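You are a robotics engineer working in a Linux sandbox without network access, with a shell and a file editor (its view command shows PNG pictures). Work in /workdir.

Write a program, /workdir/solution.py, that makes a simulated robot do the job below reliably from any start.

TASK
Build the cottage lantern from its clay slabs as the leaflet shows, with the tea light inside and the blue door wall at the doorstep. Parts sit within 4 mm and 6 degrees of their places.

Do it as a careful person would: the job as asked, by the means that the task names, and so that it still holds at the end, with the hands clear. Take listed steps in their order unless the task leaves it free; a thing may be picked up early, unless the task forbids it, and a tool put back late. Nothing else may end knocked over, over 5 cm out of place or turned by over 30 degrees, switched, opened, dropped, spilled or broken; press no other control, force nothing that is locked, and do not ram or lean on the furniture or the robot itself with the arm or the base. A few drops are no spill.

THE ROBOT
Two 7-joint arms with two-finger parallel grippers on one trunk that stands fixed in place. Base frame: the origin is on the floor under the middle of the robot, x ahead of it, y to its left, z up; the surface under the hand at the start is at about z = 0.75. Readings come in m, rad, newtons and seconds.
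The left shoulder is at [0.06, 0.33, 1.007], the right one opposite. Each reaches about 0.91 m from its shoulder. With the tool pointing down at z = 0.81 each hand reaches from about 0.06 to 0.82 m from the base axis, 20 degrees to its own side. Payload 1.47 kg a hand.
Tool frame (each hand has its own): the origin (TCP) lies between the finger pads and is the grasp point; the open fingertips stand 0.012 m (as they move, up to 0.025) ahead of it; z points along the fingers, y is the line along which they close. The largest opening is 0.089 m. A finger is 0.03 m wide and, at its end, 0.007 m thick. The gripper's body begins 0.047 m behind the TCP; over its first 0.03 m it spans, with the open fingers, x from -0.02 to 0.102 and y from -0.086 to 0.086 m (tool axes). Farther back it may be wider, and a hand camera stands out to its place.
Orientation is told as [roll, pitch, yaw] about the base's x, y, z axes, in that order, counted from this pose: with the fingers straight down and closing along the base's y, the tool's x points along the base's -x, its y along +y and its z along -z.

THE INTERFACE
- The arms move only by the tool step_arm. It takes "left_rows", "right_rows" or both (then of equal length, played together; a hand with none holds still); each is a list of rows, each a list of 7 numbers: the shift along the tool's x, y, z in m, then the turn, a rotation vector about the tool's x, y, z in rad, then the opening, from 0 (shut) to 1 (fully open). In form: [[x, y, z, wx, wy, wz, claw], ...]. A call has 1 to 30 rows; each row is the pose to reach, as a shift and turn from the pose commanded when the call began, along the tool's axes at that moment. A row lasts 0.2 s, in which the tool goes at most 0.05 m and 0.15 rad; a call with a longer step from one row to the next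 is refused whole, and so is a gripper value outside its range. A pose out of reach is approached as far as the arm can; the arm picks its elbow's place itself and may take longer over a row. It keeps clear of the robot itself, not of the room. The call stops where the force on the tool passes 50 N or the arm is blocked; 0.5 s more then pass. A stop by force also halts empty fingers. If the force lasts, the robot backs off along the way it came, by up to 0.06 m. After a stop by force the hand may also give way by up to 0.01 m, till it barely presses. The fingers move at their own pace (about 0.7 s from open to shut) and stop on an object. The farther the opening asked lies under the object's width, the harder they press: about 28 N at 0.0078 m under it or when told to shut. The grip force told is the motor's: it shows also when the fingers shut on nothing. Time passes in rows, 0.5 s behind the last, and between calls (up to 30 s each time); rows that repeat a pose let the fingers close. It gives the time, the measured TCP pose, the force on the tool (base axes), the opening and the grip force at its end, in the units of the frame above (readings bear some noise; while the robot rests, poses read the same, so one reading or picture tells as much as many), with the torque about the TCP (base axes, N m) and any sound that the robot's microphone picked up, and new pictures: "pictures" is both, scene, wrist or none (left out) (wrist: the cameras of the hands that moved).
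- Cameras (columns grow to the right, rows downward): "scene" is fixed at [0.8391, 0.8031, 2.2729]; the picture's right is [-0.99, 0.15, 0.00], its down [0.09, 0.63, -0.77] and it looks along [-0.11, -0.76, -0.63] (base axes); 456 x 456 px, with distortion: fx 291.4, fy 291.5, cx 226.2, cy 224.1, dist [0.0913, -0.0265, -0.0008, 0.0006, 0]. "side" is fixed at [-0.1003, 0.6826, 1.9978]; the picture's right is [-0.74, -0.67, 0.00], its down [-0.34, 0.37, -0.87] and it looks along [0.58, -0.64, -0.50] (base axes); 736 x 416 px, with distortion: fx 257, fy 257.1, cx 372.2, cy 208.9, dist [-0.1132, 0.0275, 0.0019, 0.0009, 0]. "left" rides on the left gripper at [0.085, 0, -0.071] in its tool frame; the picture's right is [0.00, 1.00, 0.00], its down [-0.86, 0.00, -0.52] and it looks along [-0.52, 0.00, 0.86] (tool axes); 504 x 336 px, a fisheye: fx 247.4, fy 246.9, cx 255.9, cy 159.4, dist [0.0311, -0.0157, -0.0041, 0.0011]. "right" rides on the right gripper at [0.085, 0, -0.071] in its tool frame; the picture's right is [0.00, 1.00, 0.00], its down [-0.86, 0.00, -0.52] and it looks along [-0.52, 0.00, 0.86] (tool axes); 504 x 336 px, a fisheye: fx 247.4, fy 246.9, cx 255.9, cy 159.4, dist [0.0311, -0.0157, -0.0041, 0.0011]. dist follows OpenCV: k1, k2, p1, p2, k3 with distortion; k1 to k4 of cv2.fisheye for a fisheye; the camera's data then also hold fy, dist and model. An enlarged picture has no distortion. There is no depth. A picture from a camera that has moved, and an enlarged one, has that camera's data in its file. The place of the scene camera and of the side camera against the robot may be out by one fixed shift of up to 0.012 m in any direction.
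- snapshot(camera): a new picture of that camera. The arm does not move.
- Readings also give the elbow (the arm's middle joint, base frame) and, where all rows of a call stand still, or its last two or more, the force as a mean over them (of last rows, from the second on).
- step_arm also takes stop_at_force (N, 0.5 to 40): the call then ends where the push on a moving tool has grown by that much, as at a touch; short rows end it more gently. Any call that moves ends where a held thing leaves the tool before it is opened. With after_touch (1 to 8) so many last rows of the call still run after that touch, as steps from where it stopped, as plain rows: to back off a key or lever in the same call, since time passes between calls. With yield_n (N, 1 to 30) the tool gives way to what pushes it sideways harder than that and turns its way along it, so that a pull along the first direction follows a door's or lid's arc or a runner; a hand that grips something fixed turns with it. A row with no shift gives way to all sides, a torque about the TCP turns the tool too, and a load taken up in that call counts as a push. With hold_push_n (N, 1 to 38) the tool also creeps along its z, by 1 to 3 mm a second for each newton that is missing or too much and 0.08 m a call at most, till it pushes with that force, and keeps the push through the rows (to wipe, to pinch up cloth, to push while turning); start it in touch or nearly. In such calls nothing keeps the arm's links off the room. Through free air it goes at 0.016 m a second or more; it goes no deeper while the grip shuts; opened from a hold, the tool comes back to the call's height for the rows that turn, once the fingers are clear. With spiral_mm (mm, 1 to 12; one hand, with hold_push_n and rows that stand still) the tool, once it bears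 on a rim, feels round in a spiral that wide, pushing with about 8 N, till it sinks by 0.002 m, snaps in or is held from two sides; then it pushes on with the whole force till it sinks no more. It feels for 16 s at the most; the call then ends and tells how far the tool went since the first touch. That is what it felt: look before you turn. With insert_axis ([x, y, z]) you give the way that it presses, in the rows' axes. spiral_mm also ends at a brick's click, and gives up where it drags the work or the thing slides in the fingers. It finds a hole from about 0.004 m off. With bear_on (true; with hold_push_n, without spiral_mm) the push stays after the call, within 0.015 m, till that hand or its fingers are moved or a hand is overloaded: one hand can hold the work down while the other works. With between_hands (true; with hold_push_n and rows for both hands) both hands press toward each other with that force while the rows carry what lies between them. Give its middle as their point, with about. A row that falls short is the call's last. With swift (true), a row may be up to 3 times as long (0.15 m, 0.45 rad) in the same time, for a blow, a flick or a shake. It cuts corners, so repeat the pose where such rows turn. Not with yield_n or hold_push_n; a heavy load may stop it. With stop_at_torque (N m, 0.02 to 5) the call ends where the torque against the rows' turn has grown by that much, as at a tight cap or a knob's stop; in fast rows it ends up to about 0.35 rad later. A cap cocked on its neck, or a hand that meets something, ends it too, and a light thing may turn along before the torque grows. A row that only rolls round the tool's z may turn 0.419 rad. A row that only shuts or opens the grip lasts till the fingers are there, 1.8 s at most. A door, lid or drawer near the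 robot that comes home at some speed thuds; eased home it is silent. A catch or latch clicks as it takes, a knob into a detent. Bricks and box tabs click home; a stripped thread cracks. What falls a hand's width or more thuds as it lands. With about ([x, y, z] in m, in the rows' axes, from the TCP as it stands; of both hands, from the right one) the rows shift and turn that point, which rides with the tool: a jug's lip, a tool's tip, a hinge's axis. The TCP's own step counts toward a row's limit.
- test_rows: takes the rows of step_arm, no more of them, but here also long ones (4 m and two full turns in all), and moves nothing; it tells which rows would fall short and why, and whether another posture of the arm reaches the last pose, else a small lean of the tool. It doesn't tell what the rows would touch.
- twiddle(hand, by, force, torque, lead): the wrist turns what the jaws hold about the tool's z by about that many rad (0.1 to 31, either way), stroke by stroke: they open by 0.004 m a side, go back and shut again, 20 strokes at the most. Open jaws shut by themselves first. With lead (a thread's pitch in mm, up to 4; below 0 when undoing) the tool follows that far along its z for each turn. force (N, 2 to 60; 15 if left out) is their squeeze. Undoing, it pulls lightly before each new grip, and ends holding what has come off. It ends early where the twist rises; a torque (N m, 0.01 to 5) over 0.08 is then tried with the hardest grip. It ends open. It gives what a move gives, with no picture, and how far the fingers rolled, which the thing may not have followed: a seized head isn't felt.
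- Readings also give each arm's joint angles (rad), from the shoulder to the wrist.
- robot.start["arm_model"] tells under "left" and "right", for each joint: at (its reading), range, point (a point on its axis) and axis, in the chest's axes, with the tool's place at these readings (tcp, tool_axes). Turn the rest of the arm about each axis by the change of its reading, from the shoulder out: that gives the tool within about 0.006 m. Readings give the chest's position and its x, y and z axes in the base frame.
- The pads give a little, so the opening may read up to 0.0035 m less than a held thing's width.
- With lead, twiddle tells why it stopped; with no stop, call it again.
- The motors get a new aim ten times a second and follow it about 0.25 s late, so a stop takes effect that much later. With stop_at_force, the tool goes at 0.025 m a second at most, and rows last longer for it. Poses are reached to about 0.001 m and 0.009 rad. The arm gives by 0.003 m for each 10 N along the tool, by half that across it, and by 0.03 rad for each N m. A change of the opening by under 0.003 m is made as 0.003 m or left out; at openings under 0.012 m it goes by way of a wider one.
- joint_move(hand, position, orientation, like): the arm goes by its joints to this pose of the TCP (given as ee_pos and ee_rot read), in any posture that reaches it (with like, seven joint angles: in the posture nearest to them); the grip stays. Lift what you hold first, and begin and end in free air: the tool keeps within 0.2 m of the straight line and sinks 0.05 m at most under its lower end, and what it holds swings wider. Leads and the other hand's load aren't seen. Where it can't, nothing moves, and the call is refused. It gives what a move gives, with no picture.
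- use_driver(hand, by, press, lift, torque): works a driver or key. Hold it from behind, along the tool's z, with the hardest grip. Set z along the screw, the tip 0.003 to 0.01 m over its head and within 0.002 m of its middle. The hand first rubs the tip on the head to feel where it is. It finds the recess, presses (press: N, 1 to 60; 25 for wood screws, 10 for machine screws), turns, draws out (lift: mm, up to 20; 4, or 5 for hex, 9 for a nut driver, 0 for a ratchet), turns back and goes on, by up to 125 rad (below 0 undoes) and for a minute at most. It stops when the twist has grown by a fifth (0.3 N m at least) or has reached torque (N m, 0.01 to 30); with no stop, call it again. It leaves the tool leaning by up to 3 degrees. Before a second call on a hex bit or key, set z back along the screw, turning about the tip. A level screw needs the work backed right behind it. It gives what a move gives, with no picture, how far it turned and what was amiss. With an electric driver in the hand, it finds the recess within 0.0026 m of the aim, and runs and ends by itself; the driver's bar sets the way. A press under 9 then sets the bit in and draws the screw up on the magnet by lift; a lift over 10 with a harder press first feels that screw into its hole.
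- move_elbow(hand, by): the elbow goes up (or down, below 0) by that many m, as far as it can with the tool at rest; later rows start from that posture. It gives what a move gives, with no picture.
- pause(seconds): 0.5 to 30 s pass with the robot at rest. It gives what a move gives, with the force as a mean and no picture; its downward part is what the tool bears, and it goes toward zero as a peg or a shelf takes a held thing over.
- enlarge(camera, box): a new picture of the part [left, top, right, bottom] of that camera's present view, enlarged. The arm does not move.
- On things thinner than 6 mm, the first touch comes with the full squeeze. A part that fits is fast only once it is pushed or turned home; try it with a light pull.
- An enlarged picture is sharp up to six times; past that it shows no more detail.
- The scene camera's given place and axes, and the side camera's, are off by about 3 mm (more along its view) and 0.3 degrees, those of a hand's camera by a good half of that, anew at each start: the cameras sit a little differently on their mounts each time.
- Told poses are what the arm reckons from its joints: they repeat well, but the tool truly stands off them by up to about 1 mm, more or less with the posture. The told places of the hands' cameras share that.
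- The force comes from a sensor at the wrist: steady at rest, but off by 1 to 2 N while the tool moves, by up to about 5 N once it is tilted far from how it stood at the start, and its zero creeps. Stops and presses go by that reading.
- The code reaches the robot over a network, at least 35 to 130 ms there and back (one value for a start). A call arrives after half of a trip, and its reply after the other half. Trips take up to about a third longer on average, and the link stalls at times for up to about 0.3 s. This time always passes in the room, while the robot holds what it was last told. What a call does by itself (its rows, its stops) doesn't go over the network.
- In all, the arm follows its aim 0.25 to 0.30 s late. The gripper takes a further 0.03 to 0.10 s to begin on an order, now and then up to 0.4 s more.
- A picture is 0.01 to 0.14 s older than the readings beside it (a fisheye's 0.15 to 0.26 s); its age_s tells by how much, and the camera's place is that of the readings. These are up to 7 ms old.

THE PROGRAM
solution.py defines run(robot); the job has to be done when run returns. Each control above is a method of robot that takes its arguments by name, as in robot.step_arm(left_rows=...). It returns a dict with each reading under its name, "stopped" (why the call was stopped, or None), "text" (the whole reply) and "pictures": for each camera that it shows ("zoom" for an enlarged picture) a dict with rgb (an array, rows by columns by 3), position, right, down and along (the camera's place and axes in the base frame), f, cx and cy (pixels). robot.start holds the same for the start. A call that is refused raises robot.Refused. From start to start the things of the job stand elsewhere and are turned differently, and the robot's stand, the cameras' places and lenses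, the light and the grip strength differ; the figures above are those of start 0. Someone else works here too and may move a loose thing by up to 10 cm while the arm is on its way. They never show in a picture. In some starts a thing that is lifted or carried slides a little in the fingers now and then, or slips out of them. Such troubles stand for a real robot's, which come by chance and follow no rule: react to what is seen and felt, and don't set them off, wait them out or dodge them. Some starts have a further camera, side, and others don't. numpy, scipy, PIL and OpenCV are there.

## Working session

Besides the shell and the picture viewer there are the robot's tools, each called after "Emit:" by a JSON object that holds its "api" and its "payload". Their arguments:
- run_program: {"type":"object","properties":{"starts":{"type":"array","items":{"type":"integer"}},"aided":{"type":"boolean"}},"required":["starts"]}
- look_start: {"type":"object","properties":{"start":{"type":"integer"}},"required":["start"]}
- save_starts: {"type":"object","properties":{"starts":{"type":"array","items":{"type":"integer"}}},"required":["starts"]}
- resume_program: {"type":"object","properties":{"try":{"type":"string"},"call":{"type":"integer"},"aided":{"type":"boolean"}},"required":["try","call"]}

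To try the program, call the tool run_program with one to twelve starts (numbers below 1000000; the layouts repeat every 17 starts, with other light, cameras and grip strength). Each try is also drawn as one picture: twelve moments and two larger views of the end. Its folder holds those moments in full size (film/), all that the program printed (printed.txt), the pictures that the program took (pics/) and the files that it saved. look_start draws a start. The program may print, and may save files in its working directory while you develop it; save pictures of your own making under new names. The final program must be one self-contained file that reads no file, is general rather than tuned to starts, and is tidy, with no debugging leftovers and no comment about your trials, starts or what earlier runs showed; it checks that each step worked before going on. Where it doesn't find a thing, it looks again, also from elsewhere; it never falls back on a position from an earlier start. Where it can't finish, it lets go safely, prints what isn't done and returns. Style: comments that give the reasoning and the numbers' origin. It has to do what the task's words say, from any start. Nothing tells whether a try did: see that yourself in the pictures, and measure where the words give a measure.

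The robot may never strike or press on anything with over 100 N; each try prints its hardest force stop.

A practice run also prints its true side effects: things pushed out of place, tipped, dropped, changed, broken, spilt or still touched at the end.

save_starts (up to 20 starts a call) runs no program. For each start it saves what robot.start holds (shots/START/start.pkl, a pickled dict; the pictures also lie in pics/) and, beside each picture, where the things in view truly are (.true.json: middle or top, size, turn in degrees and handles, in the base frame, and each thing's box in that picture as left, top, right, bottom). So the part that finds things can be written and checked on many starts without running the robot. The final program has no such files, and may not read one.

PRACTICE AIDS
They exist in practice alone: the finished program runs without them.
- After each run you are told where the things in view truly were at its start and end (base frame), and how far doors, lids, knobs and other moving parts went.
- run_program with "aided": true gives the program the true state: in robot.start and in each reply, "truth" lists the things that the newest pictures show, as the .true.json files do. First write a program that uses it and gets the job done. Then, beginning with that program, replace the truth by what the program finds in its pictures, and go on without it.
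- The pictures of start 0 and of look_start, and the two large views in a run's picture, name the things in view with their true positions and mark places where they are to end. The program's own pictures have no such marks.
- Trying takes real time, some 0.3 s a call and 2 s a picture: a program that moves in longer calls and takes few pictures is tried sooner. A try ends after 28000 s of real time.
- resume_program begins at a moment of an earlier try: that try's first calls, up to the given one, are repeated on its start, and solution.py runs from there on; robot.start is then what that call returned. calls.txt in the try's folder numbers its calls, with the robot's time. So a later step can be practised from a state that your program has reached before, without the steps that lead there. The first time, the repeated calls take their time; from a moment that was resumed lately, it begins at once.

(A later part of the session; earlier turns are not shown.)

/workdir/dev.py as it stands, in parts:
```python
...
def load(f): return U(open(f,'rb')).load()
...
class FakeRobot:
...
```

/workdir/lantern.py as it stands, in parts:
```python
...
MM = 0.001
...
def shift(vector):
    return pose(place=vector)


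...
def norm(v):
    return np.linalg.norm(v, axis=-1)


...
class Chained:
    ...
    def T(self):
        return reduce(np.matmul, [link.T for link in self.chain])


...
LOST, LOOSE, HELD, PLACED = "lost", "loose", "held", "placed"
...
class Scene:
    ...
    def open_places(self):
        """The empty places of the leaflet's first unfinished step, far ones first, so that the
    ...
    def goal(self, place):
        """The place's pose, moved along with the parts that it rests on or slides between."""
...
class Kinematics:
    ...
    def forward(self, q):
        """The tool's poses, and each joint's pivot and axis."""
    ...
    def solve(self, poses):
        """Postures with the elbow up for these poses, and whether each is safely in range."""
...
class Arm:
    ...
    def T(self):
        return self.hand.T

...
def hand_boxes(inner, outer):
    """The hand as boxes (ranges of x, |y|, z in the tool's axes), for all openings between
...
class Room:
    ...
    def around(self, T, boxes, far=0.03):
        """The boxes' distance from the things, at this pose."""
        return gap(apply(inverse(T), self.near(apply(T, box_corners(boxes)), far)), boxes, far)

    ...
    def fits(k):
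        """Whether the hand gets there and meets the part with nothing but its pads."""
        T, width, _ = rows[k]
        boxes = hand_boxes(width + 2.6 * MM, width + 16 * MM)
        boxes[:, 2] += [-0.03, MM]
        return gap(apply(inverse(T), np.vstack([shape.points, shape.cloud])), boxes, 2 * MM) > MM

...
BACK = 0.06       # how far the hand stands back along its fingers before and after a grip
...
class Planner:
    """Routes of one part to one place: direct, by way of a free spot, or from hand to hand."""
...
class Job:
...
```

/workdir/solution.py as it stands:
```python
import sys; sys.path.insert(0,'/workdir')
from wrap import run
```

```bash
cd /workdir; cat src/55_scene.py; cat wrap.py; cat t22.py; cat dev.py
```

```text
# ------------------------------------------------------------------ the leaflet's steps

class Place:
    """Where one part belongs: mm from the middle of the slab's top, and quarter turns.

    entry is how far above its seat the part first comes between its neighbours. rests_on is
    the kind of part that it must line up with, and span the distance of those two spots from
    its middle; without them it lines up with the slab.
    """

    def __init__(self, kind, at, quarters, entry, rests_on=None, span=0):
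        self.kind, self.T = kind, shift(np.array(at) * MM) @ turn(quarters * np.pi / 2 * Z)
        self.entry, self.rests_on, self.span = entry * MM, rests_on, span * MM
        self.part = None


def leaflet_steps():
    """Heights add up from the parts' sizes: sockets 16 deep, posts 92, walls 38, notch 58."""
    x, y = SOCKET
    post = "corner post"
    return [
        [Place("tea light", (0, 0, -3), 0, 3)],
        [Place(post, (a * x, b * y, 30), k, 16) for k, (a, b) in enumerate([(1, 1), (-1, 1), (-1, -1), (1, -1)])],
        [Place("door wall", (0, -y, 0), 0, 76, post, x), Place("long grey wall", (0, y, 0), 0, 76, post, x),
         *[Place("short grey wall", (a * x, 0, 0), 1, 76, post, y) for a in (1, -1)]],
        [Place("window wall", (0, b * y, 38), 0, 38, post, x) for b in (1, -1)],
        [Place("gable wall", (a * x, 0, 38), 1, 38, post, y) for a in (1, -1)],
        [Place("ridge beam", (0, 0, 90.4), 0, 13, "gable wall", x)],
        [Place("crested roof", (a * 55.3, 0, 68.8), 0, 18, "ridge beam", 25) for a in (1, -1)],
        [Place("chimney roof", (0, 0, 68.8), 0, 12, "ridge beam", 25)],
        [Place("chimney pot", (0, 0, 139.3), 0, 12, "chimney roof", 5)],
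    ]


ROUND = ("tea light", "chimney pot")
RIVALS = {"chimney roof": "crested roof", "crested roof": "chimney roof"}   # alike but for a tenth


def symmetries(kind):
    """The turns that leave a part looking the same."""
    if kind in ROUND:
        return turns(np.outer(np.arange(12) * np.pi / 6, Z))
    return turns([0 * Z, np.pi * (unit(X + Y) if kind == "corner post" else Z)])


def lookalikes(kind):
    """The turns that only change details: a post's grooves, the pot's taper, a wall's top."""
    spins = {"corner post": np.outer([1, 2, 3], np.pi / 2 * Z), "floor slab": [np.pi * Z],
             "chimney pot": [np.pi * X], "window wall": [np.pi * X], "door wall": [np.pi * X]}
    return [about_middle(SHAPES[kind], spin) for spin in spins.get(kind, [])]


def difference(kind, a, b):
    """How far apart two poses of a part are: its middle (m), and the least turn (rad)."""
    change = inverse(a) @ b
    if kind in ROUND:
        angle = np.arccos(np.clip(change[2, 2], -1, 1))
    else:
        angle = min(norm(rotvec(change @ same)) for same in symmetries(kind))
    middle = SHAPES[kind].middle
    return norm(apply(change, middle) - middle), angle


# ------------------------------------------------------------------ what lies where

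LOST, LOOSE, HELD, PLACED = "lost", "loose", "held", "placed"
# The pads fix a held part but for a slide between them: along the tool's x and z, and about its y.
GRIP_SLACK = [.8, .2, .6, .3, .6, .3]


class Thing(Body):
    def __init__(self, kind):
        super().__init__(SHAPES[kind], np.eye(4))
        self.kind, self.state, self.place, self.seat, self.lay = kind, LOST, None, None, None

    def set(self, state, *chain, place=None):
        """A placed part's chain is the site and its seat; a held one's the hand, a slide and the grip."""
        if self.place:
            self.place.part = None
        self.state, self.place = state, place
        if chain:
            self.chain = Chained(chain).chain
        if place:
            place.part, self.seat = self, self.chain[1].T


class Scene:
    def __init__(self):
        self.steps = leaflet_steps()
        self.board = self.leaflet = None
        self.slab, self.site = Thing("floor slab"), Link(np.eye(4))   # placed parts move with the site
        self.racks = []
        # Larger things are sought first, as a small shape would fit into a large one's colour.
        self.parts = sorted((Thing(place.kind) for step in self.steps for place in step),
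                            key=lambda part: -part.shape.radius)

    def bodies(self, *but):
        things = [thing for thing in (self.slab, *self.parts) if thing.state != LOST]
        return [body for body in (*things, *self.racks, self.leaflet) if body and body not in but]

    def ground(self, points):
        """The height of the table, the board or the slab under each point."""
        if self.board is None:
            return np.full(points.shape[:-1], TABLE_HEIGHT)
        height = np.full(points.shape[:-1], self.board.T[2, 3])
        tops = [(self.board.T @ shift(10 * MM * Z), (160, 400))] + [(self.site.T, (92, 74))] * (self.slab.state != LOST)
        for T, half in tops:
            over = (np.abs(apply(inverse(T), points)[..., :2]) < np.array(half) * MM).all(-1)
            height = np.where(over, T[2, 3], height)
        return height

    def placed(self):
        return [part for part in self.parts if part.state == PLACED]

    def settled(self, shape, T):
        """The pose lowered onto the ground, and set square if it lies nearly flat on even ground."""
        up = T[2, :3]
        square = np.round(up)
        if square @ up > np.cos(6 * DEG) and norm(square) == 1:
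            flat = T @ about_middle(shape, np.cross(square, up))
            corners = apply(flat, shape.hull)
            if np.ptp(self.ground(corners[corners[:, 2] < corners[:, 2].min() + 2 * MM])) == 0:
                T = flat
        corners = apply(T, shape.hull)
        drop = (corners[:, 2] - self.ground(corners)).min()
        return shift(-drop * Z) @ T if abs(drop) < 4 * MM else T   # else it lies on something

    def lay(self, thing, T):
        if thing is self.slab:
            self.site.reset(frame(Z, T[:3, 0], [*T[:2, 3], self.board.T[2, 3] + 32 * MM]))
            thing.set(LOOSE, self.site)
        else:
            thing.set(LOOSE, T)

    def read(self, view):
        view.classify(self.board)
        if self.leaflet:
            view.claim(view.covered(self.leaflet, 2))
            view.drop_background(TABLE_HEIGHT)
        return view

    def find_furniture(self, views):
        """The board, then the leaflet behind it, whose drawings must not be taken for parts."""
        for T in search("board", views, self.ground)[:1]:
            board = Body(SHAPES["board"], Link(frame(Z, T[:3, 0] * np.sign(T[0, 0]), T[:3, 3]), [20, 20, 1, .1, .1, 3]))
            fit([board], views, reach=20 * MM)
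            if board.support > 0.3:
                self.board = board
                leaflet = Body(SHAPES["leaflet"], Link(leaflet_pose(views, board), [5, 5, 1, .1, .1, 2]))
                fit([leaflet], views, reach=5 * MM)
                self.leaflet = Body(leaflet.shape, leaflet.T)
                for view in views:
                    self.read(view)

    def fitted(self, thing, T, views, reach, kind=None):
        """A copy of the thing (or one of another kind in its stead), fitted from this pose,
        with its colour score and its merit."""
        riders = self.placed() if thing is self.slab else []
        others, middle = self.bodies(thing, *riders), shift(apply(T, thing.shape.middle))
        link = Link(middle, [5, 5, 1, .2, .2, 3] if thing is self.slab else [5, 5, 1.5, 3, 3, 5])
        body = Body(SHAPES[kind or thing.kind], link, inverse(middle) @ T)
        load = [Body(part.shape, *body.chain, part.chain[1].T) for part in riders]
        fit([body, *load], views, others, reach)
        body.colour, body.views = agreement(body, views, [*others, *load])
        # A glimpse proves little, and parts seldom come to rest upside down.
        body.weight = body.views / (body.views + 0.1 * len(views))
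        body.weight *= 0.8 if body.T[2, 2] < -0.3 and thing.kind != "corner post" else 1
        body.merit = np.sqrt(max(body.colour, 0)) * body.support * body.weight
        return body

    def refit(self, thing, T, views, reach=3 * MM):
        """Fit the thing near this pose, then see which way round it is: the way that accounts
        for the most edges, if it beats the present one by 8 mm of them."""
        body = self.fitted(thing, T, views, reach)
        ways = [body, *[self.fitted(thing, body.T @ same, views, MM) for same in lookalikes(thing.kind)]]
        body = max(ways, key=lambda way: way.seen * (way.support - 0.5 * body.support) * way.weight + 8 * MM * (way is body))
        if thing.kind in RIVALS and thing.state != PLACED:
            if self.fitted(thing, body.T, views, MM, RIVALS[thing.kind]).merit > 1.05 * body.merit:
                body.merit = body.support = 0
        return body

    def find(self, thing, views):
        """Seek the thing among the colours that nothing else accounts for. A part that has
        slipped may also have dropped into its place."""
        views = [view.without(self.bodies(thing), thing.shape.colour) for view in views]
        poses = [*search(thing.kind, views, self.ground),
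                 *[self.goal(place) for place in self.open_places() if place.kind == thing.kind]]
        finds = sorted((self.fitted(thing, T, views, 3 * MM) for T in poses), key=lambda body: -body.merit)
        for find in itertools.takewhile(lambda body: body.merit > FOUND, finds):
            body = self.refit(thing, find.T, views, MM)
            if body.merit > FOUND:
                return self.lay(thing, self.settled(thing.shape, body.T))

    def open_places(self):
        """The empty places of the leaflet's first unfinished step, far ones first, so that the
        hand needn't reach over what it has just set."""
        for step in self.steps:
            empty = [place for place in step if not place.part]
            if empty:
                return sorted(empty, key=lambda place: -(self.site.T @ place.T)[0, 3])
        return []

    def sits_in(self, place, T):
        """Whether the pose is within 3 mm and 4.5 degrees of the place: 3/4 of what is asked."""
        apart, turned = difference(place.kind, self.goal(place), T)
        return apart < 3 * MM and turned < 4.5 * DEG

    def put_in(self, part, place):
        """Count the part as placed, turned the way round that it is."""
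        seats = place.T @ symmetries(part.kind)
        seat = min(seats, key=lambda seat: offset(self.site.T @ seat, part.T)[1])
        part.set(PLACED, self.site, seat, place=place)

    def adjust(self, views):
        """Fit the survey's cameras to the things found, and these to the cameras."""
        things = [thing for thing in (self.slab, *self.parts) if thing.state == LOOSE]
        bodies = [Body(body.shape, Link(pose(place=body.T[:3, 3]), [3, 3, .5, .3, .3, 2]), pose(body.T[:3, :3]))
                  for body in things]
        self.board.chain[0].reset(frame(Z, self.board.T[:3, 0], self.board.T[:3, 3]), [3, 3, .3, .02, .02, 1])
        fit([self.board, *bodies], views, self.bodies(*things), 3 * MM, cameras=True)
        for thing, body in zip(things, bodies):
            self.lay(thing, self.settled(thing.shape, body.T))

    def line_up(self, view, held=None):
        """Fit the slab, what stands on it and the part in the hand to one picture. What the
        camera and the joints are out by then shifts them all alike, and drops out.

        Placed parts have up to 0.6 mm of play.
        """
        bodies = [self.slab, *self.placed()]
        self.lay(self.slab, self.site.T)
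        self.site.reset(self.site.T, [3, 3, .7, .1, .1, 1])
        for part in bodies[1:]:
            part.chain[1].reset(part.seat, [.6, .6, .4, .7, .7, 1])
        if held:
            held.chain[1].reset(np.eye(4), GRIP_SLACK)
        moving = bodies + [held] * bool(held)
        fit(moving, [view], self.bodies(*moving), 2 * MM, cameras=True)
        # Chance gives a support of 0.2. A house of which under 50 mm of edge show gets the benefit of the doubt.
        self.house = (sum(body.support * body.seen for body in bodies) + 0.05) / (sum(body.seen for body in bodies) + 0.05)
        if self.house < 0.4:
            raise Trouble("the floor slab isn't where it was")

    def follow_slide(self, part, view):
        """Find the held part anew if it has slid in the fingers.

        A wall shows the camera little but its edge, so a wrong pose may fit nearly as well as
        the true one. Merit is therefore counted in length of edge that the picture bears out,
        with 8 mm^2 of the part's colour worth 1 mm. A slide has to gain 15 mm, and a further
        one for each degree and for each millimetre that it doesn't go the way of gravity.
        """
        hand, _, grip = part.chain
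        others = self.bodies(part)
        alone = view.without(others, part.shape.colour)
        fall = -hand.T[2, :3] * [1, 0, 1]
        pixel = (view.project(apply(part.T, part.shape.middle))[1] / view.f) ** 2

        def fitted(slide, slack):
            body = Body(part.shape, hand.T, Link(slide, slack), grip.T)
            fit([body], [view], others, 1.5 * MM)
            slide = body.chain[1].T
            aside = slide[:3, 3] - max(slide[:3, 3] @ fall, 0) * fall
            body.merit = (body.proof - norm(aside) - norm(rotvec(slide)) / DEG * MM
                          + alone.evidence[part.shape.colour][view.covered(body)].sum() * pixel / (8 * MM))
            return body

        stayed = fitted(np.eye(4), GRIP_SLACK)
        slides = [shift(drop * MM * fall) @ turn(angle * DEG * Y) for drop in (3, 6, 10) for angle in (-5, 0, 5)]
        if stayed.support < 0.7:
            grid = np.array([shift([x * MM, 0, z * MM]) @ turn(angle * DEG * Y) for x, z, angle in
                             itertools.product(range(-15, 16, 3), range(-9, 22, 3), range(-60, 61, 4))])
            slides += [*grid[np.argsort(-colour_score(part.shape, hand.T @ grid @ grip.T, [alone], 600))[:36:3]]]
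        best = max((fitted(slide, [2, .2, 2, .3, 3, .3]) for slide in slides), key=lambda body: body.merit)
        self.gain = best.merit - stayed.merit, stayed.support
        if best.merit > stayed.merit + 15 * MM:
            part.set(HELD, hand, np.eye(4), inverse(hand.T) @ best.T)

    def take_stock(self, views):
        """Check each loose thing against a survey's views, then seek those that are lost."""
        if self.board is None:
            self.find_furniture(views)
        if self.board is None:
            raise Trouble("the board isn't found")
        for thing in (self.slab, *self.parts):
            if thing.state == LOOSE:
                body = self.refit(thing, thing.T, views)
                if body.merit > FOUND:
                    self.lay(thing, self.settled(thing.shape, body.T))
                elif body.views > 0.5:   # one that is hidden is taken to be where it was
                    thing.set(LOST)
        if self.slab.state == LOST:
            self.find(self.slab, views)
        if self.slab.state == LOST:
            raise Trouble("the floor slab isn't found")
        self.adjust(views)
        for part in 2 * self.parts:   # in the second round the others have claimed their colours
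            if part.state == LOST:
                self.find(part, views)
        self.adjust(views)
        if not self.racks:
            self.add_racks()
        for place, part in itertools.product(self.open_places(), self.parts):
            if part.state == LOOSE and part.kind == place.kind and self.sits_in(place, part.T):
                self.put_in(part, place)

    def add_racks(self):
        """Each wall that stands on the board at first is held by two low strips."""
        for part in self.parts:
            if "wall" in part.kind and part.state == LOOSE and part.T[2, 2] > 0.95:
                self.racks.append(Body(RACK, frame(Z, part.T[:3, 0], part.T[:3, 3])))

    def goal(self, place):
        """The place's pose, moved along with the parts that it rests on or slides between."""
        T = place.T
        supports = [part for part in self.placed() if part.kind == place.rests_on]
        if supports:
            spots, moves = apply(T, np.outer([-1, 1], place.span * X) + place.entry * Z), []
            for spot in spots:
                part = min(supports, key=lambda part: norm(part.place.T[:2, 3] - spot[:2]))
                moves.append(apply(part.chain[1].T @ inverse(part.seat), spot) - spot)
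            T = shift(np.mean(moves, 0) * [1, 1, 0]) @ T @ turn(Z * ((moves[1] - moves[0]) @ T[:3, 1]) / (2 * place.span))
        return self.site.T @ T
"""dev wrapper: logs, dumps and overlays around lantern.py (a frozen copy is imported by solution.py)"""
import traceback
from dev import *
import lantern as L
LOG=None;ROB=None;N=[0]
def log(*a): print(f"[{ROB.n}]",*a,file=LOG,flush=True)
class Proxy:
    IS_ROBOT=True
    def __init__(s,r): s.r=r;s.start=r.start;s.Refused=r.Refused;s.n=0;s.truth={};s.last=[];s.calls=open('mycalls.txt','w');s.t=0
    def __getattr__(s,name):
        f=getattr(s.r,name)
        def g(**k):
            s.n+=1
            try: r=f(**k)
            except s.Refused as e: log('REFUSED',name,str(e)[:200]);raise
            s.t=r.get('time',s.t)
            side=k.get('hand') or k.get('camera') or ('left' if 'left_rows' in k else 'right')
            if name!='test_rows' and side in('left','right') and side+'_ee_pos' in r:
                rows=k.get(side+'_rows')
                print(s.n,f"{s.t:.1f}",name,side[0],(len(rows),(np.array(rows[-1][:3])*1000).round(1).tolist(),round(rows[-1][6]*88.8)) if rows else '',
                      (np.array(r[side+'_ee_pos'])*1000).round(1),'F',np.array(r[side+'_force']),'w',round(r[side+'_width']*1000,1),(r.get('stopped') or '')[:70],file=s.calls,flush=True)
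            if r.get('stopped') and 'stop_at_force' not in k: log('STOP',name,r['stopped'][:200])
            snd=[l for l in r.get('text','').split('\n') if 'sound' in l.lower() or 'heard' in l.lower()]
            if snd: log('SOUND',snd)
            if r.get('truth'): s.last=r['truth'];s.seen+=r['truth']
            return r
        return g
def patch(cls,name):
    def deco(f):
        old=getattr(cls,name);setattr(cls,name,lambda *a,**k:f(old,*a,**k))
    return deco
def terr(part):
    d=[np.array(x['centre'])-apply(part.T,part.shape.middle) for x in ROB.last if NAMES.get(x['name'],x['name'])==part.kind]
    return (min(d,key=norm)*1000).round(1) if d else ''
def jpg(view,bodies,name):
    tr=[Trace(b,view,[*bodies,*view.hiders],MM) for b in bodies]
    cv2.imwrite(f'{ROB.n:03d}{name}.jpg',overlay(view,[t for t in tr if len(t.points)],gamma=.8,label=f'{ROB.n}{name}'))
@patch(Scene,'take_stock')
def _(old,sc,views):
    dump((sc,views),f'{ROB.n:03d}stock.pkl');old(sc,views)
    log('stock',report(sc,ROB.seen) if ROB.seen else [short(p.kind) for p in sc.parts if p.state==LOST]);ROB.seen=[]
    dump(sc,f'{ROB.n:03d}scene.pkl');draw(views,sc.bodies()+[sc.board],f'{ROB.n:03d}stock.jpg')
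@patch(Scene,'refit')
def _(old,sc,thing,T,views,*a,**k):
    if len(views)>1: return old(sc,thing,T,views,*a,**k)
    if thing.state!=PLACED: dump((sc,thing,views),f'{ROB.n:03d}refit.pkl')
    b=old(sc,thing,T,views,*a,**k);b.kind=thing.kind;d=difference(thing.kind,T,b.T)
    log(f"  {'check' if thing.state==PLACED else 'refit'} s{b.support:.2f} c{b.colour:.2f} moved {d[0]*1000:.1f} {d[1]/DEG:.1f}d",terr(b))
    if thing.state!=PLACED: jpg(views[0],[b],'r')
    return b
@patch(Scene,'follow_slide')
def _(old,sc,part,view):
    dump((sc,view,part),f'{ROB.n:03d}line.pkl');g=part.chain[2].T.copy();r=old(sc,part,view);H=part.chain[2].T@inverse(g)
    if norm(H[:3,3])>1e-5: log('  SLID',short(part.kind),(H[:3,3]*1000).round(1),(rotvec(H)/DEG)[1].round(1),'gain',round(sc.gain[0]*1000))
    return r
@patch(Scene,'line_up')
def _(old,sc,view,held=None,*a,**k):
    held or dump((sc,view,held),f'{ROB.n:03d}line.pkl');s0=sc.site.T.copy()
    try: r=old(sc,view,held,*a,**k)
    except Trouble: log('  HOUSE',sc.house);jpg(view,[sc.slab,*sc.placed()],'l');raise
    s=f"  line h{sc.house:.2f} {norm((sc.site.T-s0)[:3,3])*1000:.1f} {rotvec(inverse(s0)@sc.site.T)[2]/DEG:.1f}d s{sc.slab.support:.2f}/{sc.slab.seen*1000:.0f}"
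    if held:
        m=held.chain[1].moved();s+=f" held {m[0]*1000:.1f} {m[2]*1000:.1f} {m[4]/DEG:.1f}d s{held.support:.2f}"
    else: s+=' '+' '.join(f"{short(p.kind)[:4]}:{p.support:.1f}/{norm(p.chain[1].moved()[:3])*1000:.1f}" for p in sc.placed() if p.seen>.03 and (p.support<.55 or norm(p.chain[1].moved()[:3])>.0015))
    log(s);jpg(view,[sc.slab,*sc.placed()]+[held]*(held is not None),'l');return r
@patch(Job,'lower')
def _(old,job,arm,seated,nudge,entry,*a,**k):
    n=ROB.n;r=old(job,arm,seated,nudge,entry,*a,**k);log('  lower',short(arm.held.kind),ROB.n-n,'nudge',(nudge[:2]*1000).round(1),'to',((arm.T-seated)[:3,3]*1000).round(1),'F',arm.force.round(0),'' if r else 'BLOCKED');return r
old_next=L.next_leg
def next_leg(sc,arms,place):
    t=time.time();leg,part=old_next(sc,arms,place)
    if leg.action:
        T=(part.T if leg.action=='take' else leg.pose)@leg.hold
        log(f"{short(place.kind)} {leg.action}:{leg.arm.side[0]} c{leg.cost:.1f} t{np.arccos(min(1,-T[2,2]))/DEG:.0f} w{leg.width*1000:.0f} at {(T[:3,3]*1000).round()} {time.time()-t:.0f}s")
    else: log(short(place.kind),'NO LEG');dump(sc,f'{ROB.n:03d}noleg.pkl')
    return leg,part
L.next_leg=next_leg
def say(*a): log('SAY',*a);print(f"[{ROB.n}]",*a)
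L.print=say
def run(robot):
    global LOG,ROB
    LOG=open('log.txt','w');ROB=Proxy(robot);ROB.seen=[];t=time.time()
    try: L.run(ROB)
    except Exception: s=traceback.format_exc();log(s);print(s[-600:])
    print('calls',ROB.n,'sim',round(ROB.t),'real',round(time.time()-t))

@patch(Job,'check_seat')
def _(old,job,arm,part):
    place=part.place
    try: old(job,arm,part)
    finally: log(f"  check {short(part.kind)} s{part.support:.2f}/{part.seen*1000:.0f} {part.state}",terr(part))
from dev import *
sc,vs=load('runs/018_start3/156stock.pkl')
for v in vs: sc.read(v)
sc.take_stock(vs)
p=[p for p in sc.parts if p.kind=='long grey wall'][0];pl=[x for x in sc.open_places() if x.kind==p.kind][0]
ww=[v.without(sc.bodies(p),GREY) for v in vs]
for V in (vs,ww):
    b=sc.fitted(p,sc.goal(pl),V,3*MM);print(b.support,b.colour,b.views,b.weight,b.merit,difference(p.kind,b.T,sc.goal(pl)))
print([(round(agreement(b,[v],sc.bodies())[0],2),round(agreement(b,[v],sc.bodies())[1],2)) for v in vs])
ims=[]
for v in (vs[1],vs[2],vs[4],vs[7]):
    u=v.project(b.T[:3,3])[0].astype(int);x,y=np.clip(u-80,0,340)
    ims+=[cv2.resize(i[y:y+160,x:x+160],None,fx=2,fy=2) for i in (v.smooth[...,::-1].astype('u1'),classmap(v))]
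sheet(ims,4,'v/a.png')
from lantern import *
import json,glob,os
def loadpic(n):
    d=json.load(open(n+'.json'));d['rgb']=np.ascontiguousarray(cv2.imread(n+'.png')[...,::-1]);return d
def campose(d): 
    return pose(Rotation.from_matrix(np.array([d['right'],d['down'],d['along']]).T).as_matrix(),d['position'])
def overlay(view,traces,k=1,gamma=.7,label=''):
    im=(255*(view.smooth[...,::-1]/255.)**gamma).astype('u1');im=cv2.resize(im,None,fx=k,fy=k,interpolation=cv2.INTER_CUBIC)
    for t in traces:
        if t.view is not view: continue
        P,g,l=t.match(.3*MM);u=view.project(P)[0]
        for p,ll in zip(u,l):
            cv2.circle(im,(int((p[0]+.5)*k*16-8),int((p[1]+.5)*k*16-8)),16,(0,255,0) if ll>.4 else (0,0,255),-1,cv2.LINE_AA,4)
    cv2.putText(im,label,(3,14),0,.5,(255,255,0),1)
    return im
def sheet(ims,cols,out,size=None):
    if size: ims=[cv2.resize(i,None,fx=size/max(i.shape),fy=size/max(i.shape),interpolation=cv2.INTER_AREA) for i in ims]
    h=max(i.shape[0] for i in ims);w=max(i.shape[1] for i in ims)
    ims=[np.pad(i,((0,h-i.shape[0]),(0,w-i.shape[1]),(0,0))) for i in ims]
    while len(ims)%cols: ims.append(np.zeros_like(ims[0]))
    cv2.imwrite(out,np.vstack([np.hstack(ims[i:i+cols]) for i in range(0,len(ims),cols)]))
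NAMES={'green floor slab':'floor slab','battery tea light':'tea light','brown corner post':'corner post','crested roof piece':'crested roof'}
def truth_pose(t):
    kind=NAMES.get(t['name'],t['name']);sh=SHAPES[kind]
    return kind,shift(t['centre'])@turn(Z*t['yaw']*DEG)@shift(-sh.middle)
def truths(s):
    th={}
    for f in glob.glob(f'/workdir/shots/{s}/pics/*.true.json'):
        for t in json.load(open(f))['things']: th[(t['name'],tuple(t['centre']))]=t
    return list(th.values())
import pickle
def survey_pics(s):
    f=sorted(glob.glob(f'/workdir/runs/0[01][08]_start{s}/survey.pkl'))[-1]
    d=pickle.load(open(f,'rb'));return [(side,T,w,p) for k,side,T,w,p in d['pics'] if k=='survey'],d['mounts']
def ortho(view,z,xr=(.25,1.0),yr=(-.65,.55),res=.001):
    x,y=np.meshgrid(np.arange(xr[1],xr[0],-res),np.arange(yr[1],yr[0],-res),indexing='ij')
    P=np.stack([x,y,np.full_like(x,z)],-1);u=view.project(P)[0]
    return sample(np.ascontiguousarray(view.smooth[...,::-1]).astype('u1'),u),view.shows(P)

PAL=np.array([(200,170,110),(90,110,130),(0,0,0),(0,200,0),(120,60,20),(255,0,0),(255,255,0),(0,80,255),(255,255,255),(200,0,200),(255,255,255)],'u1')[:,::-1]
def classmap(v):
    e=v.evidence;k=e[GREEN:].argmax(0)+GREEN;m=e[GREEN:].max(0)
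    im=np.where((m>0)[...,None],PAL[k],np.where((e[BOARD]>0.3)[...,None],PAL[0],60)).astype('u1');return im
def survey_views(s):
    d=pickle.load(open(sorted(glob.glob(f'/workdir/runs/0[01][08]_start{s}/survey.pkl'))[-1],'rb'))
    pics,m=survey_pics(s);mounts={};vs=[]
    for sd in m:
        k,_,T,w,p=[x for x in d['pics'] if x[0]=='fingers' and x[1]==sd][0] if s else [x for x in d['pics'] if x[0]=='survey' and x[1]==sd][2]
        best=[]
        for dz in(-3,0,3):
            l=Link(m[sd],[2,2,2,.03,.03,.03]);l.T=shift(Z*dz*MM)@l.T
            B=hand_bodies(np.eye(4),w);fit(B[:2],[View(p,[l])],B[2:],reach=2*MM,cameras=True);best.append((B[0].support+B[1].support,l.T))
        mounts[sd]=Link(max(best,key=lambda b:b[0])[1],[.4,.4,.4,.15,.15,.15])
    wood={sd:wood_tone([View(p,[]) for q,_,_,p in pics if q==sd]) for sd in m}
    for sd,_,w,p in pics:
        tool=Link(campose(p)@inverse(m[sd]),[.4,.4,.4,.07,.07,.07])
        v=View(p,[tool,mounts[sd]],hand_bodies(tool,w));v.side=sd;v.wood=wood[sd];vs.append(v)
    return vs
def draw(vs,B,out='v/a.png',cols=4,size=None,hide=True):
    ims=[]
    for v in vs:
        tr=[Trace(b,v,[*B,*v.hiders] if hide else [b],1*MM) for b in B]
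        ims.append(overlay(v,[t for t in tr if len(t.points)],gamma=.9))
    sheet(ims,cols,out,size)

import io,copyreg,time,sys
np.set_printoptions(precision=2,suppress=True,linewidth=170)
ALL=dict(SHAPES,finger=FINGER,rack=RACK,palm=PALM)
class P(pickle.Pickler):
    def persistent_id(s,o):
        if isinstance(o,Shape): return next((k for k,v in ALL.items() if v is o),None)
        if getattr(o,'IS_ROBOT',0) is True: return 'robot'
    def reducer_override(s,o):
        if isinstance(o,View):
            d=dict(o.__dict__);d['smooth']=cv2.imencode('.png',(o.smooth*256).astype('u2'))[1];d['evidence']=None
            return (mkview,(d,))
        return NotImplemented
def mkview(d):
    v=View.__new__(View);v.__dict__.update(d);v.smooth=cv2.imdecode(d['smooth'],-1).astype('f4')/256;return v
class U(pickle.Unpickler):
    def persistent_load(s,k): return ALL.get(k)
def dump(o,f): P(open(f,'wb')).dump(o)
def load(f): return U(open(f,'rb')).load()
def short(k): return k.replace(' wall','').replace('corner ','').replace('ridge ','').replace('floor ','')
def report(scene,tr,lim=3):
    """errors of the loose things against truth records"""
    out=[];E=[]
    for t in (scene.slab,*scene.parts):
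        if t.state==LOST: out.append(short(t.kind)+':LOST');continue
        c=apply(t.T,t.shape.middle);d=[(norm(c-x['centre']),x) for x in tr if NAMES.get(x['name'],x['name'])==t.kind]
        tilt=np.arccos(np.clip(t.T[2,2],-1,1))/DEG
        if not d or (t.kind=='crested roof' and min(x[0] for x in d)>.05):
            out.append(f"{short(t.kind)}@{(c*1000).round().astype(int)}t{tilt:.0f}");continue
        e,x=min(d,key=lambda x:x[0]);E.append(e*1000)
        a=difference(t.kind,t.T,truth_pose(x)[1])[1]/DEG if not x['tilt'] else abs(tilt-x['tilt'])
        if e*1000>lim or a>5: out.append(f"{short(t.kind)}:err{e*1000:.0f}/{a:.0f}d")
    return f"med {np.median(E):.1f} "+' '.join(out)
class FakeRobot:
    IS_ROBOT=True
    def __init__(s,k): s.start=pickle.load(open(f'/workdir/shots/{k}/start.pkl','rb'))
```

```bash
cd /workdir; awk -F'[][]' '$2>=370' runs/019_start1/log.txt | cut -c1-220 | head -40; sed -n '380,400p' runs/019_start1/mycalls.txt | cut -c1-200
```

```text
[371]   line h0.72 1.3 0.3d s0.79/244 held 0.0 -1.4 0.0d s0.72
[373]   line h0.75 0.8 0.0d s0.83/163 held 0.1 -0.9 0.0d s0.75
[374]   lower chimney roof 1 nudge [0. 0.] to [ 0.5 -0.4  0.6] F [ 0. -0.  1.] 
[377]   line h0.68 1.1 -0.0d s0.88/142 
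[377]   check chimney roof s0.65/621 placed 
[377] chimney pot take:l c12.7 t31 w21 at [ 331. -276.  782.] 58s
[380] REFUSED joint_move it found no way there; nothing moved
[384]   refit s0.95 c0.97 moved 1.0 1.9d 
[385] SAY Looking again: the left arm stopped: out of reach
[406] stock med 1.6 chimney roof@[569  73 891]t1 crested roof@[513  67 885]t1 chimney pot@[ 348 -275  759]t92
[406] chimney pot take:l c13.0 t32 w21 at [ 330. -276.  782.] 44s
[409] SAY Looking again: the left arm stopped: out of reach
[429] stock med 1.5 chimney roof@[568  73 891]t1 crested roof@[513  67 885]t1 chimney pot@[ 347 -274  760]t87
[429] chimney pot take:r c12.1 t27 w21 at [ 362. -274.  784.] 48s
[434]   refit s0.79 c0.97 moved 2.0 179.9d 
[434] chimney pot take:l c13.0 t33 w21 at [ 331. -276.  782.] 44s
[439] SAY Looking again: the left arm stopped: out of reach
[460] stock med 1.1 chimney roof@[568  72 892]t1 crested roof@[513  66 885]t1 chimney pot@[ 347 -275  759]t91
[460] chimney pot take:l c12.8 t31 w21 at [ 330. -275.  782.] 43s
[463] SAY Looking again: the left arm stopped: out of reach
[483] stock med 1.1 chimney roof@[567  72 892]t1 crested roof@[512  66 885]t1 chimney pot@[ 347 -275  759]t92
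[483] chimney pot take:l c13.2 t32 w21 at [ 329. -276.  782.] 43s
[486] SAY Looking again: the left arm stopped: out of reach
[506] stock med 1.1 chimney roof@[568  72 892]t1 crested roof@[513  67 885]t1 chimney pot@[ 347 -275  759]t92
[506] chimney pot take:l c13.3 t32 w21 at [ 330. -277.  782.] 46s
[509] SAY Looking again: the left arm stopped: out of reach
[529] stock med 1.0 chimney roof@[568  72 892]t1 crested roof@[513  66 885]t1 chimney pot@[ 346 -274  759]t93
[529] chimney pot take:l c16.1 t33 w21 at [ 329. -278.  782.] 47s
[531] REFUSED joint_move it found no way there; nothing moved
[533] REFUSED joint_move it found no way there; nothing moved
[535] REFUSED joint_move it found no way there; nothing moved
[537] REFUSED joint_move it found no way there; nothing moved
[539] SAY Looking again: the left arm stopped: out of reach
[559] stock med 1.5 chimney roof@[569  73 892]t1 crested roof@[513  67 885]t1 chimney pot@[ 348 -274  759]t92
[559] chimney pot take:l c15.0 t33 w21 at [ 330. -277.  782.] 46s
[562] SAY Looking again: the left arm stopped: out of reach
[564] SAY Not done, not in place: chimney pot
516 1118.5 joint_move r  [ 557.1 -109.2 1100.2] F [ 0.6 -0.7  0.5] w 88.8 
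518 1120.8 joint_move r  [ 553.3 -321.3 1097.9] F [ 0.5 -0.9  0.6] w 88.8 
520 1123.3 joint_move r  [ 360.6 -479.5 1080.1] F [ 0.4 -0.6  0.3] w 88.8 
521 1124.7 step_arm l (2, [0.0, 0.0, 0.0], 89) [ 360.2  479.7 1080.2] F [ 1.5 -0.6  0.4] w 88.8 
522 1127.5 joint_move l  [ 419.1   82.2 1032.3] F [ 1.4 -0.3  0.7] w 88.8 
524 1129.8 joint_move l  [ 427.2  305.4 1031.6] F [ 1.5 -0.9  0.5] w 88.8 
526 1132.3 joint_move l  [ 548.6  426.  1098.6] F [ 1.7 -1.1  0.3] w 88.8 
528 1134.8 joint_move l  [ 544.7  185.2 1098.2] F [ 1.4 -0.4  0.4] w 88.8 
530 1167.0 step_arm l (2, [0.0, 0.0, 0.0], 29) [ 544.1  183.6 1097.9] F [ 1.8 -0.5  0.4] w 28.8 
532 1168.7 joint_move l  [ 500.6  -56.9 1017.3] F [ 1.3 -0.3  0.5] w 28.8 
534 1169.9 joint_move l  [ 420.7 -178.6  974.8] F [ 1.3 -0.3  0.5] w 28.8 
536 1170.9 joint_move l  [ 365.5 -234.1  952.8] F [ 2.2 -0.4 -0.1] w 28.8 
538 1172.3 step_arm l (4, [-69.4, 48.3, -20.0], 29) [ 296.4 -284.7  932.3] F [ 1.6 -0.1  1. ] w 28.8 
539 1174.6 step_arm l (6, [-53.7, 11.4, 83.6], 29) [ 296.8 -284.9  870.5] F [ 1.8 -0.4  0.7] w 28.8 
540 1176.1 step_arm l (4, [32.2, -7.0, -50.2], 29) [ 296.3 -284.4  931. ] F [ 1.9 -0.4  0.6] w 28.8 
541 1179.4 joint_move l  [ 359.6  480.  1080.3] F [ 1.5 -0.4  0.5] w 28.8 
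542 1181.2 joint_move r  [ 439.6 -477.7 1032.9] F [ 0.9 -0.6  0.2] w 88.8 
544 1184.4 joint_move r  [ 443.4 -169.5 1033.1] F [ 0.7 -0.5  0.1] w 88.8 
546 1187.1 joint_move r  [ 546.5  -55.9 1096.9] F [ 0.8 -0.6  0.3] w 88.8 
548 1188.8 joint_move r  [ 572.7 -341.7 1102.3] F [ 0.5 -0.8  0.4] w 88.8 
550 1190.9 joint_move r  [ 360.4 -479.7 1079.5] F [ 0.6 -0.6  0.2] w 88.8 
```

```bash
cd /workdir; awk -F'[][]' '$2>=150' runs/019_start2/log.txt | cut -c1-220 | head -40; cat t13.py
```

```text
[150]   lower door 2 nudge [0. 0.] to [ 0.3 -0.5  0.3] F [-0.  0.  1.] 
[153]   line h0.86 1.2 -0.1d s0.80/541 
[153]   check door s0.97/202 placed [-1.   0.7 -0.3]
[153] short grey NO LEG
[153] long grey take:r c0.6 t0 w8 at [479. 126. 804.] 0s
[159]   refit s0.89 c0.48 moved 1.2 1.3d [0.1 0.1 0.9]
[163] long grey place:r c0.3 t0 w8 at [631. -68. 826.] 0s
[166]   line h0.79 1.4 0.2d s0.72/570 held -0.6 0.2 0.3d s0.84
[168]   line h0.82 1.6 0.0d s0.77/520 held -0.5 -0.3 -0.2d s0.83
[170]   lower long grey 2 nudge [0. 0.] to [0.7 0.5 1.6] F [-0.  0.  0.] 
[173]   line h0.81 1.2 -0.0d s0.70/412 
[173]   check long grey s0.96/198 placed [0.1 0.6 1. ]
[173] short grey NO LEG
[173] short grey take:l c0.5 t0 w8 at [479. 256. 804.] 1s
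[179]   refit s0.91 c0.91 moved 1.9 0.6d [0.1 0.8 0.5]
[183] short grey NO LEG
[183] short grey place:l c0.3 t0 w8 at [571. -21. 825.] 0s
[186]   line h0.80 1.2 -0.1d s0.78/438 held -0.1 0.0 0.1d s0.85
[188]   line h0.77 2.0 -0.1d s0.73/312 held -0.1 0.0 0.2d s0.85
[190]   lower short grey 2 nudge [0. 0.] to [ 0.5  0.1 -0. ] F [-0. -0.  1.] 
[193]   line h0.80 1.2 0.0d s0.74/278 
[193]   check short grey s0.91/110 placed [ 0.1 -0.  -0.1]
[193] short grey NO LEG
[193] SAY Looking again: no way is found to get the short grey wall into its place
[214] stock med 0.9 chimney roof@[ 758 -457  796]t4 crested roof@[ 610 -332  795]t0 chimney pot@[ 466 -299  772]t0
[214] short grey NO LEG
[214] SAY Looking again: no way is found to get the short grey wall into its place
[232] stock med 0.6 chimney roof@[ 758 -457  796]t4 crested roof@[ 611 -333  795]t0 chimney pot@[ 466 -300  772]t0
[232] short grey NO LEG
[232] SAY Looking again: no way is found to get the short grey wall into its place
[250] stock med 0.7 chimney roof@[ 757 -457  796]t4 crested roof@[ 610 -333  795]t0 chimney pot@[ 466 -300  771]t0
[250] short grey NO LEG
[250] SAY Looking again: no way is found to get the short grey wall into its place
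[268] stock med 1.0 chimney roof@[ 757 -457  795]t4 crested roof@[ 610 -333  794]t0 chimney pot@[ 466 -300  771]t0
[268] short grey NO LEG
[268] SAY Looking again: no way is found to get the short grey wall into its place
[286] stock med 0.9 chimney roof@[ 758 -457  796]t4 crested roof@[ 611 -333  794]t0 chimney pot@[ 466 -300  771]t0
[286] short grey NO LEG
[286] SAY Looking again: no way is found to get the short grey wall into its place
[304] stock med 1.1 chimney roof@[ 757 -457  795]t4 crested roof@[ 610 -333  794]t0 chimney pot@[ 466 -300  771]t0
from dev import *
def desc(leg,part):
    if not leg.action: return 'NONE'
    T=(part.T if leg.action=='take' else leg.pose)@leg.hold
    return f"{leg.action}:{leg.arm.side[0]} c{leg.cost:.1f} t{np.arccos(min(1,-T[2,2]))/DEG:.0f} w{leg.width*1000:.0f}"
def dry(sc,s,only=None):
    job=Job(FakeRobot(s));job.scene=sc
    for step in sc.steps:
      for place in sorted(step,key=lambda p:-(sc.site.T@p.T)[0,3]):
        o=[];t0=time.time()
        for _ in range(7):
            leg,part=next_leg(sc,job.arms,place);o.append(desc(leg,part))
            arm=leg.arm
            if not leg.action:
                for a in job.arms: a.held=None
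                c=[p for p in sc.parts if p.kind==place.kind and p.state!=PLACED]
                c[0].set(PLACED,sc.site,place.T,place=place);break
            if leg.action in('take','hand over'):
                for a in job.arms: a.held=None
                arm.hand.T=(part.T if leg.action=='take' else leg.pose)@leg.hold;arm.held,arm.pinch=part,leg.width
                part.set(HELD,arm.hand,np.eye(4),inverse(leg.hold))
            elif leg.action=='park': arm.held=None;sc.lay(part,leg.pose);o[-1]+=str((leg.pose[:2,3]*1000).round())
            else: arm.held=None;part.set(PLACED,sc.site,inverse(sc.site.T)@leg.pose,place=place);break
        if len(o)>2 or only is None or leg.cost>only: print(f"{s} {short(place.kind):12s}{time.time()-t0:4.0f}s",' | '.join(o),flush=True)
if __name__=='__main__':
    for s in map(int,sys.argv[2:]): dry(load(f'v/scene{s}.pkl'),s,float(sys.argv[1]) or None)
```

```bash
cd /workdir; cat > t23.py <<'E'
from dev import *
sc=load('runs/019_start2/193noleg.pkl');job=Job(FakeRobot(2));job.scene=sc
print(sc.site.T)
pl=sc.open_places()[0];print(pl.kind,sc.goal(pl)[:3,3])
p=[p for p in sc.parts if p.kind==pl.kind and p.state==LOOSE][0];print(p.T)
P=Planner(sc,job.arms,p,pl)
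for arm in job.arms:
    st=P.targets[arm];H=P.all
    b=st.bound.min(0)+H.cost;o=np.argsort(b);print(arm.side,(b<np.inf).sum())
    n=0
    for k in o:
        if b[k]==np.inf:break
        if not H.fits(k):continue
        s=st.bound[:,k].argmin();T=st.tools[s,k]
        way=[T,T@shift(-BACK*Z),shift(st.rise*Z)@T]
        q,ok=arm.joints.solve(way);piv=arm.joints.forward(q)[1]
        boxes=hand_boxes(H.width[k],H.width[k]+8*MM)
        print(k,round(b[k],1),(T[:3,3]*1000).round(),T[:3,2].round(2),T[:3,0].round(2),ok,(norm(piv[:,5]-arm.joints.shoulder)*1000).round(),q[:,6].round(1),round(st.room.around(T,boxes)*1000,1),st.choose(k).cost)
        n+=1
        if n>14:break
E
python3 t23.py
```

```text
[[-1.   -0.08 -0.    0.63]
 [ 0.08 -1.    0.   -0.03]
 [-0.    0.    1.    0.78]
 [ 0.    0.    0.    1.  ]]
short grey wall [ 0.69 -0.03  0.78]
[[ 0.    1.    0.    0.55]
 [-1.    0.    0.    0.26]
 [ 0.   -0.    1.    0.76]
 [ 0.    0.    0.    1.  ]]
right 296
225 1.0 [694. -34. 825.] [ 0.02  0.26 -0.97] [-0.07 -0.96 -0.26] [ True  True  True] [598. 599. 616.] [1.9 1.9 1.9] 2.5 inf
150 1.0 [694. -34. 825.] [ 0.02  0.26 -0.97] [-0.07 -0.96 -0.26] [ True  True  True] [598. 599. 616.] [1.9 1.9 1.9] 2.5 inf
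165 1.0 [694. -34. 825.] [ 0.02  0.26 -0.97] [0.07 0.96 0.26] [ True  True  True] [598. 600. 616.] [-1.3 -1.3 -1.2] 2.5 inf
210 1.0 [694. -34. 825.] [ 0.02  0.26 -0.97] [0.07 0.96 0.26] [ True  True  True] [598. 600. 616.] [-1.3 -1.3 -1.2] 2.5 inf
219 1.2 [693. -53. 807.] [ 0.02  0.26 -0.97] [0.07 0.96 0.26] [ True  True  True] [589. 589. 604.] [-1.3 -1.3 -1.3] 0.0 inf
234 1.2 [693. -53. 807.] [ 0.02  0.26 -0.97] [-0.07 -0.96 -0.26] [ True  True  True] [589. 589. 604.] [1.8 1.8 1.9] 0.0 inf
153 1.2 [693. -53. 807.] [ 0.02  0.26 -0.97] [-0.07 -0.96 -0.26] [ True  True  True] [589. 589. 604.] [1.8 1.8 1.9] 0.0 inf
168 1.2 [693. -53. 807.] [ 0.02  0.26 -0.97] [0.07 0.96 0.26] [ True  True  True] [589. 589. 604.] [-1.3 -1.3 -1.3] 0.0 inf
156 1.3 [693. -53. 825.] [ 0.02  0.26 -0.97] [-0.07 -0.96 -0.26] [ True  True  True] [590. 592. 608.] [1.8 1.8 1.9] 0.0 inf
222 1.3 [693. -53. 825.] [ 0.02  0.26 -0.97] [0.07 0.96 0.26] [ True  True  True] [590. 592. 608.] [-1.3 -1.3 -1.2] 0.0 inf
171 1.3 [693. -53. 825.] [ 0.02  0.26 -0.97] [0.07 0.96 0.26] [ True  True  True] [590. 592. 608.] [-1.3 -1.3 -1.2] 0.0 inf
237 1.3 [693. -53. 825.] [ 0.02  0.26 -0.97] [-0.07 -0.96 -0.26] [ True  True  True] [590. 592. 608.] [1.8 1.8 1.9] 0.0 inf
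151 1.4 [694. -35. 830.] [ 0.02  0.26 -0.97] [-0.07 -0.96 -0.26] [ True  True  True] [598. 600. 616.] [1.9 1.9 1.9] 2.5 inf
166 1.4 [694. -35. 830.] [ 0.02  0.26 -0.97] [0.07 0.96 0.26] [ True  True  True] [598. 600. 617.] [-1.3 -1.3 -1.2] 2.5 inf
211 1.4 [694. -35. 830.] [ 0.02  0.26 -0.97] [0.07 0.96 0.26] [ True  True  True] [598. 600. 617.] [-1.3 -1.3 -1.2] 2.5 inf
left 236
153 2.2 [696.  -6. 807.] [-0.02 -0.26 -0.97] [ 0.07  0.96 -0.26] [ True  True  True] [623. 624. 637.] [1.8 1.8 1.8] 0.0 inf
234 2.2 [696.  -6. 807.] [-0.02 -0.26 -0.97] [ 0.07  0.96 -0.26] [ True  True  True] [623. 624. 637.] [1.8 1.8 1.8] 0.0 inf
219 2.2 [696.  -6. 807.] [-0.02 -0.26 -0.97] [-0.07 -0.96  0.26] [ True  True  True] [623. 624. 637.] [-1.4 -1.4 -1.3] 0.0 inf
168 2.2 [696.  -6. 807.] [-0.02 -0.26 -0.97] [-0.07 -0.96  0.26] [ True  True  True] [623. 624. 637.] [-1.4 -1.4 -1.3] 0.0 inf
222 2.4 [696.  -6. 825.] [-0.02 -0.26 -0.97] [-0.07 -0.96  0.26] [ True  True False] [624. 626. 641.] [-1.3 -1.3 -1.3] 0.0 inf
156 2.4 [696.  -6. 825.] [-0.02 -0.26 -0.97] [ 0.07  0.96 -0.26] [ True  True False] [624. 627. 641.] [1.8 1.8 1.9] 0.0 inf
171 2.4 [696.  -6. 825.] [-0.02 -0.26 -0.97] [-0.07 -0.96  0.26] [ True  True False] [624. 626. 641.] [-1.3 -1.3 -1.3] 0.0 inf
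237 2.4 [696.  -6. 825.] [-0.02 -0.26 -0.97] [ 0.07  0.96 -0.26] [ True  True False] [624. 627. 641.] [1.8 1.8 1.9] 0.0 inf
220 2.7 [697.  -5. 812.] [-0.02 -0.26 -0.97] [-0.07 -0.96  0.26] [ True  True  True] [623. 624. 638.] [-1.4 -1.4 -1.3] 0.0 inf
169 2.7 [697.  -5. 812.] [-0.02 -0.26 -0.97] [-0.07 -0.96  0.26] [ True  True  True] [623. 624. 638.] [-1.4 -1.4 -1.3] 0.0 inf
154 2.7 [697.  -5. 812.] [-0.02 -0.26 -0.97] [ 0.07  0.96 -0.26] [ True  True  True] [623. 624. 638.] [1.8 1.8 1.8] 0.0 inf
235 2.7 [697.  -5. 812.] [-0.02 -0.26 -0.97] [ 0.07  0.96 -0.26] [ True  True  True] [623. 624. 638.] [1.8 1.8 1.8] 0.0 inf
240 2.7 [695. -23. 824.] [-0.04 -0.5  -0.87] [-0.07 -0.86  0.5 ] [ True  True  True] [612. 609. 624.] [-1.6 -1.6 -1.5] 0.0 inf
255 2.7 [695. -23. 824.] [-0.04 -0.5  -0.87] [ 0.07  0.86 -0.5 ] [ True  True  True] [613. 609. 624.] [1.6 1.6 1.7] 0.0 inf
135 2.7 [695. -23. 824.] [-0.04 -0.5  -0.87] [-0.07 -0.86  0.5 ] [ True  True  True] [612. 609. 624.] [-1.6 -1.6 -1.5] 0.0 inf
```

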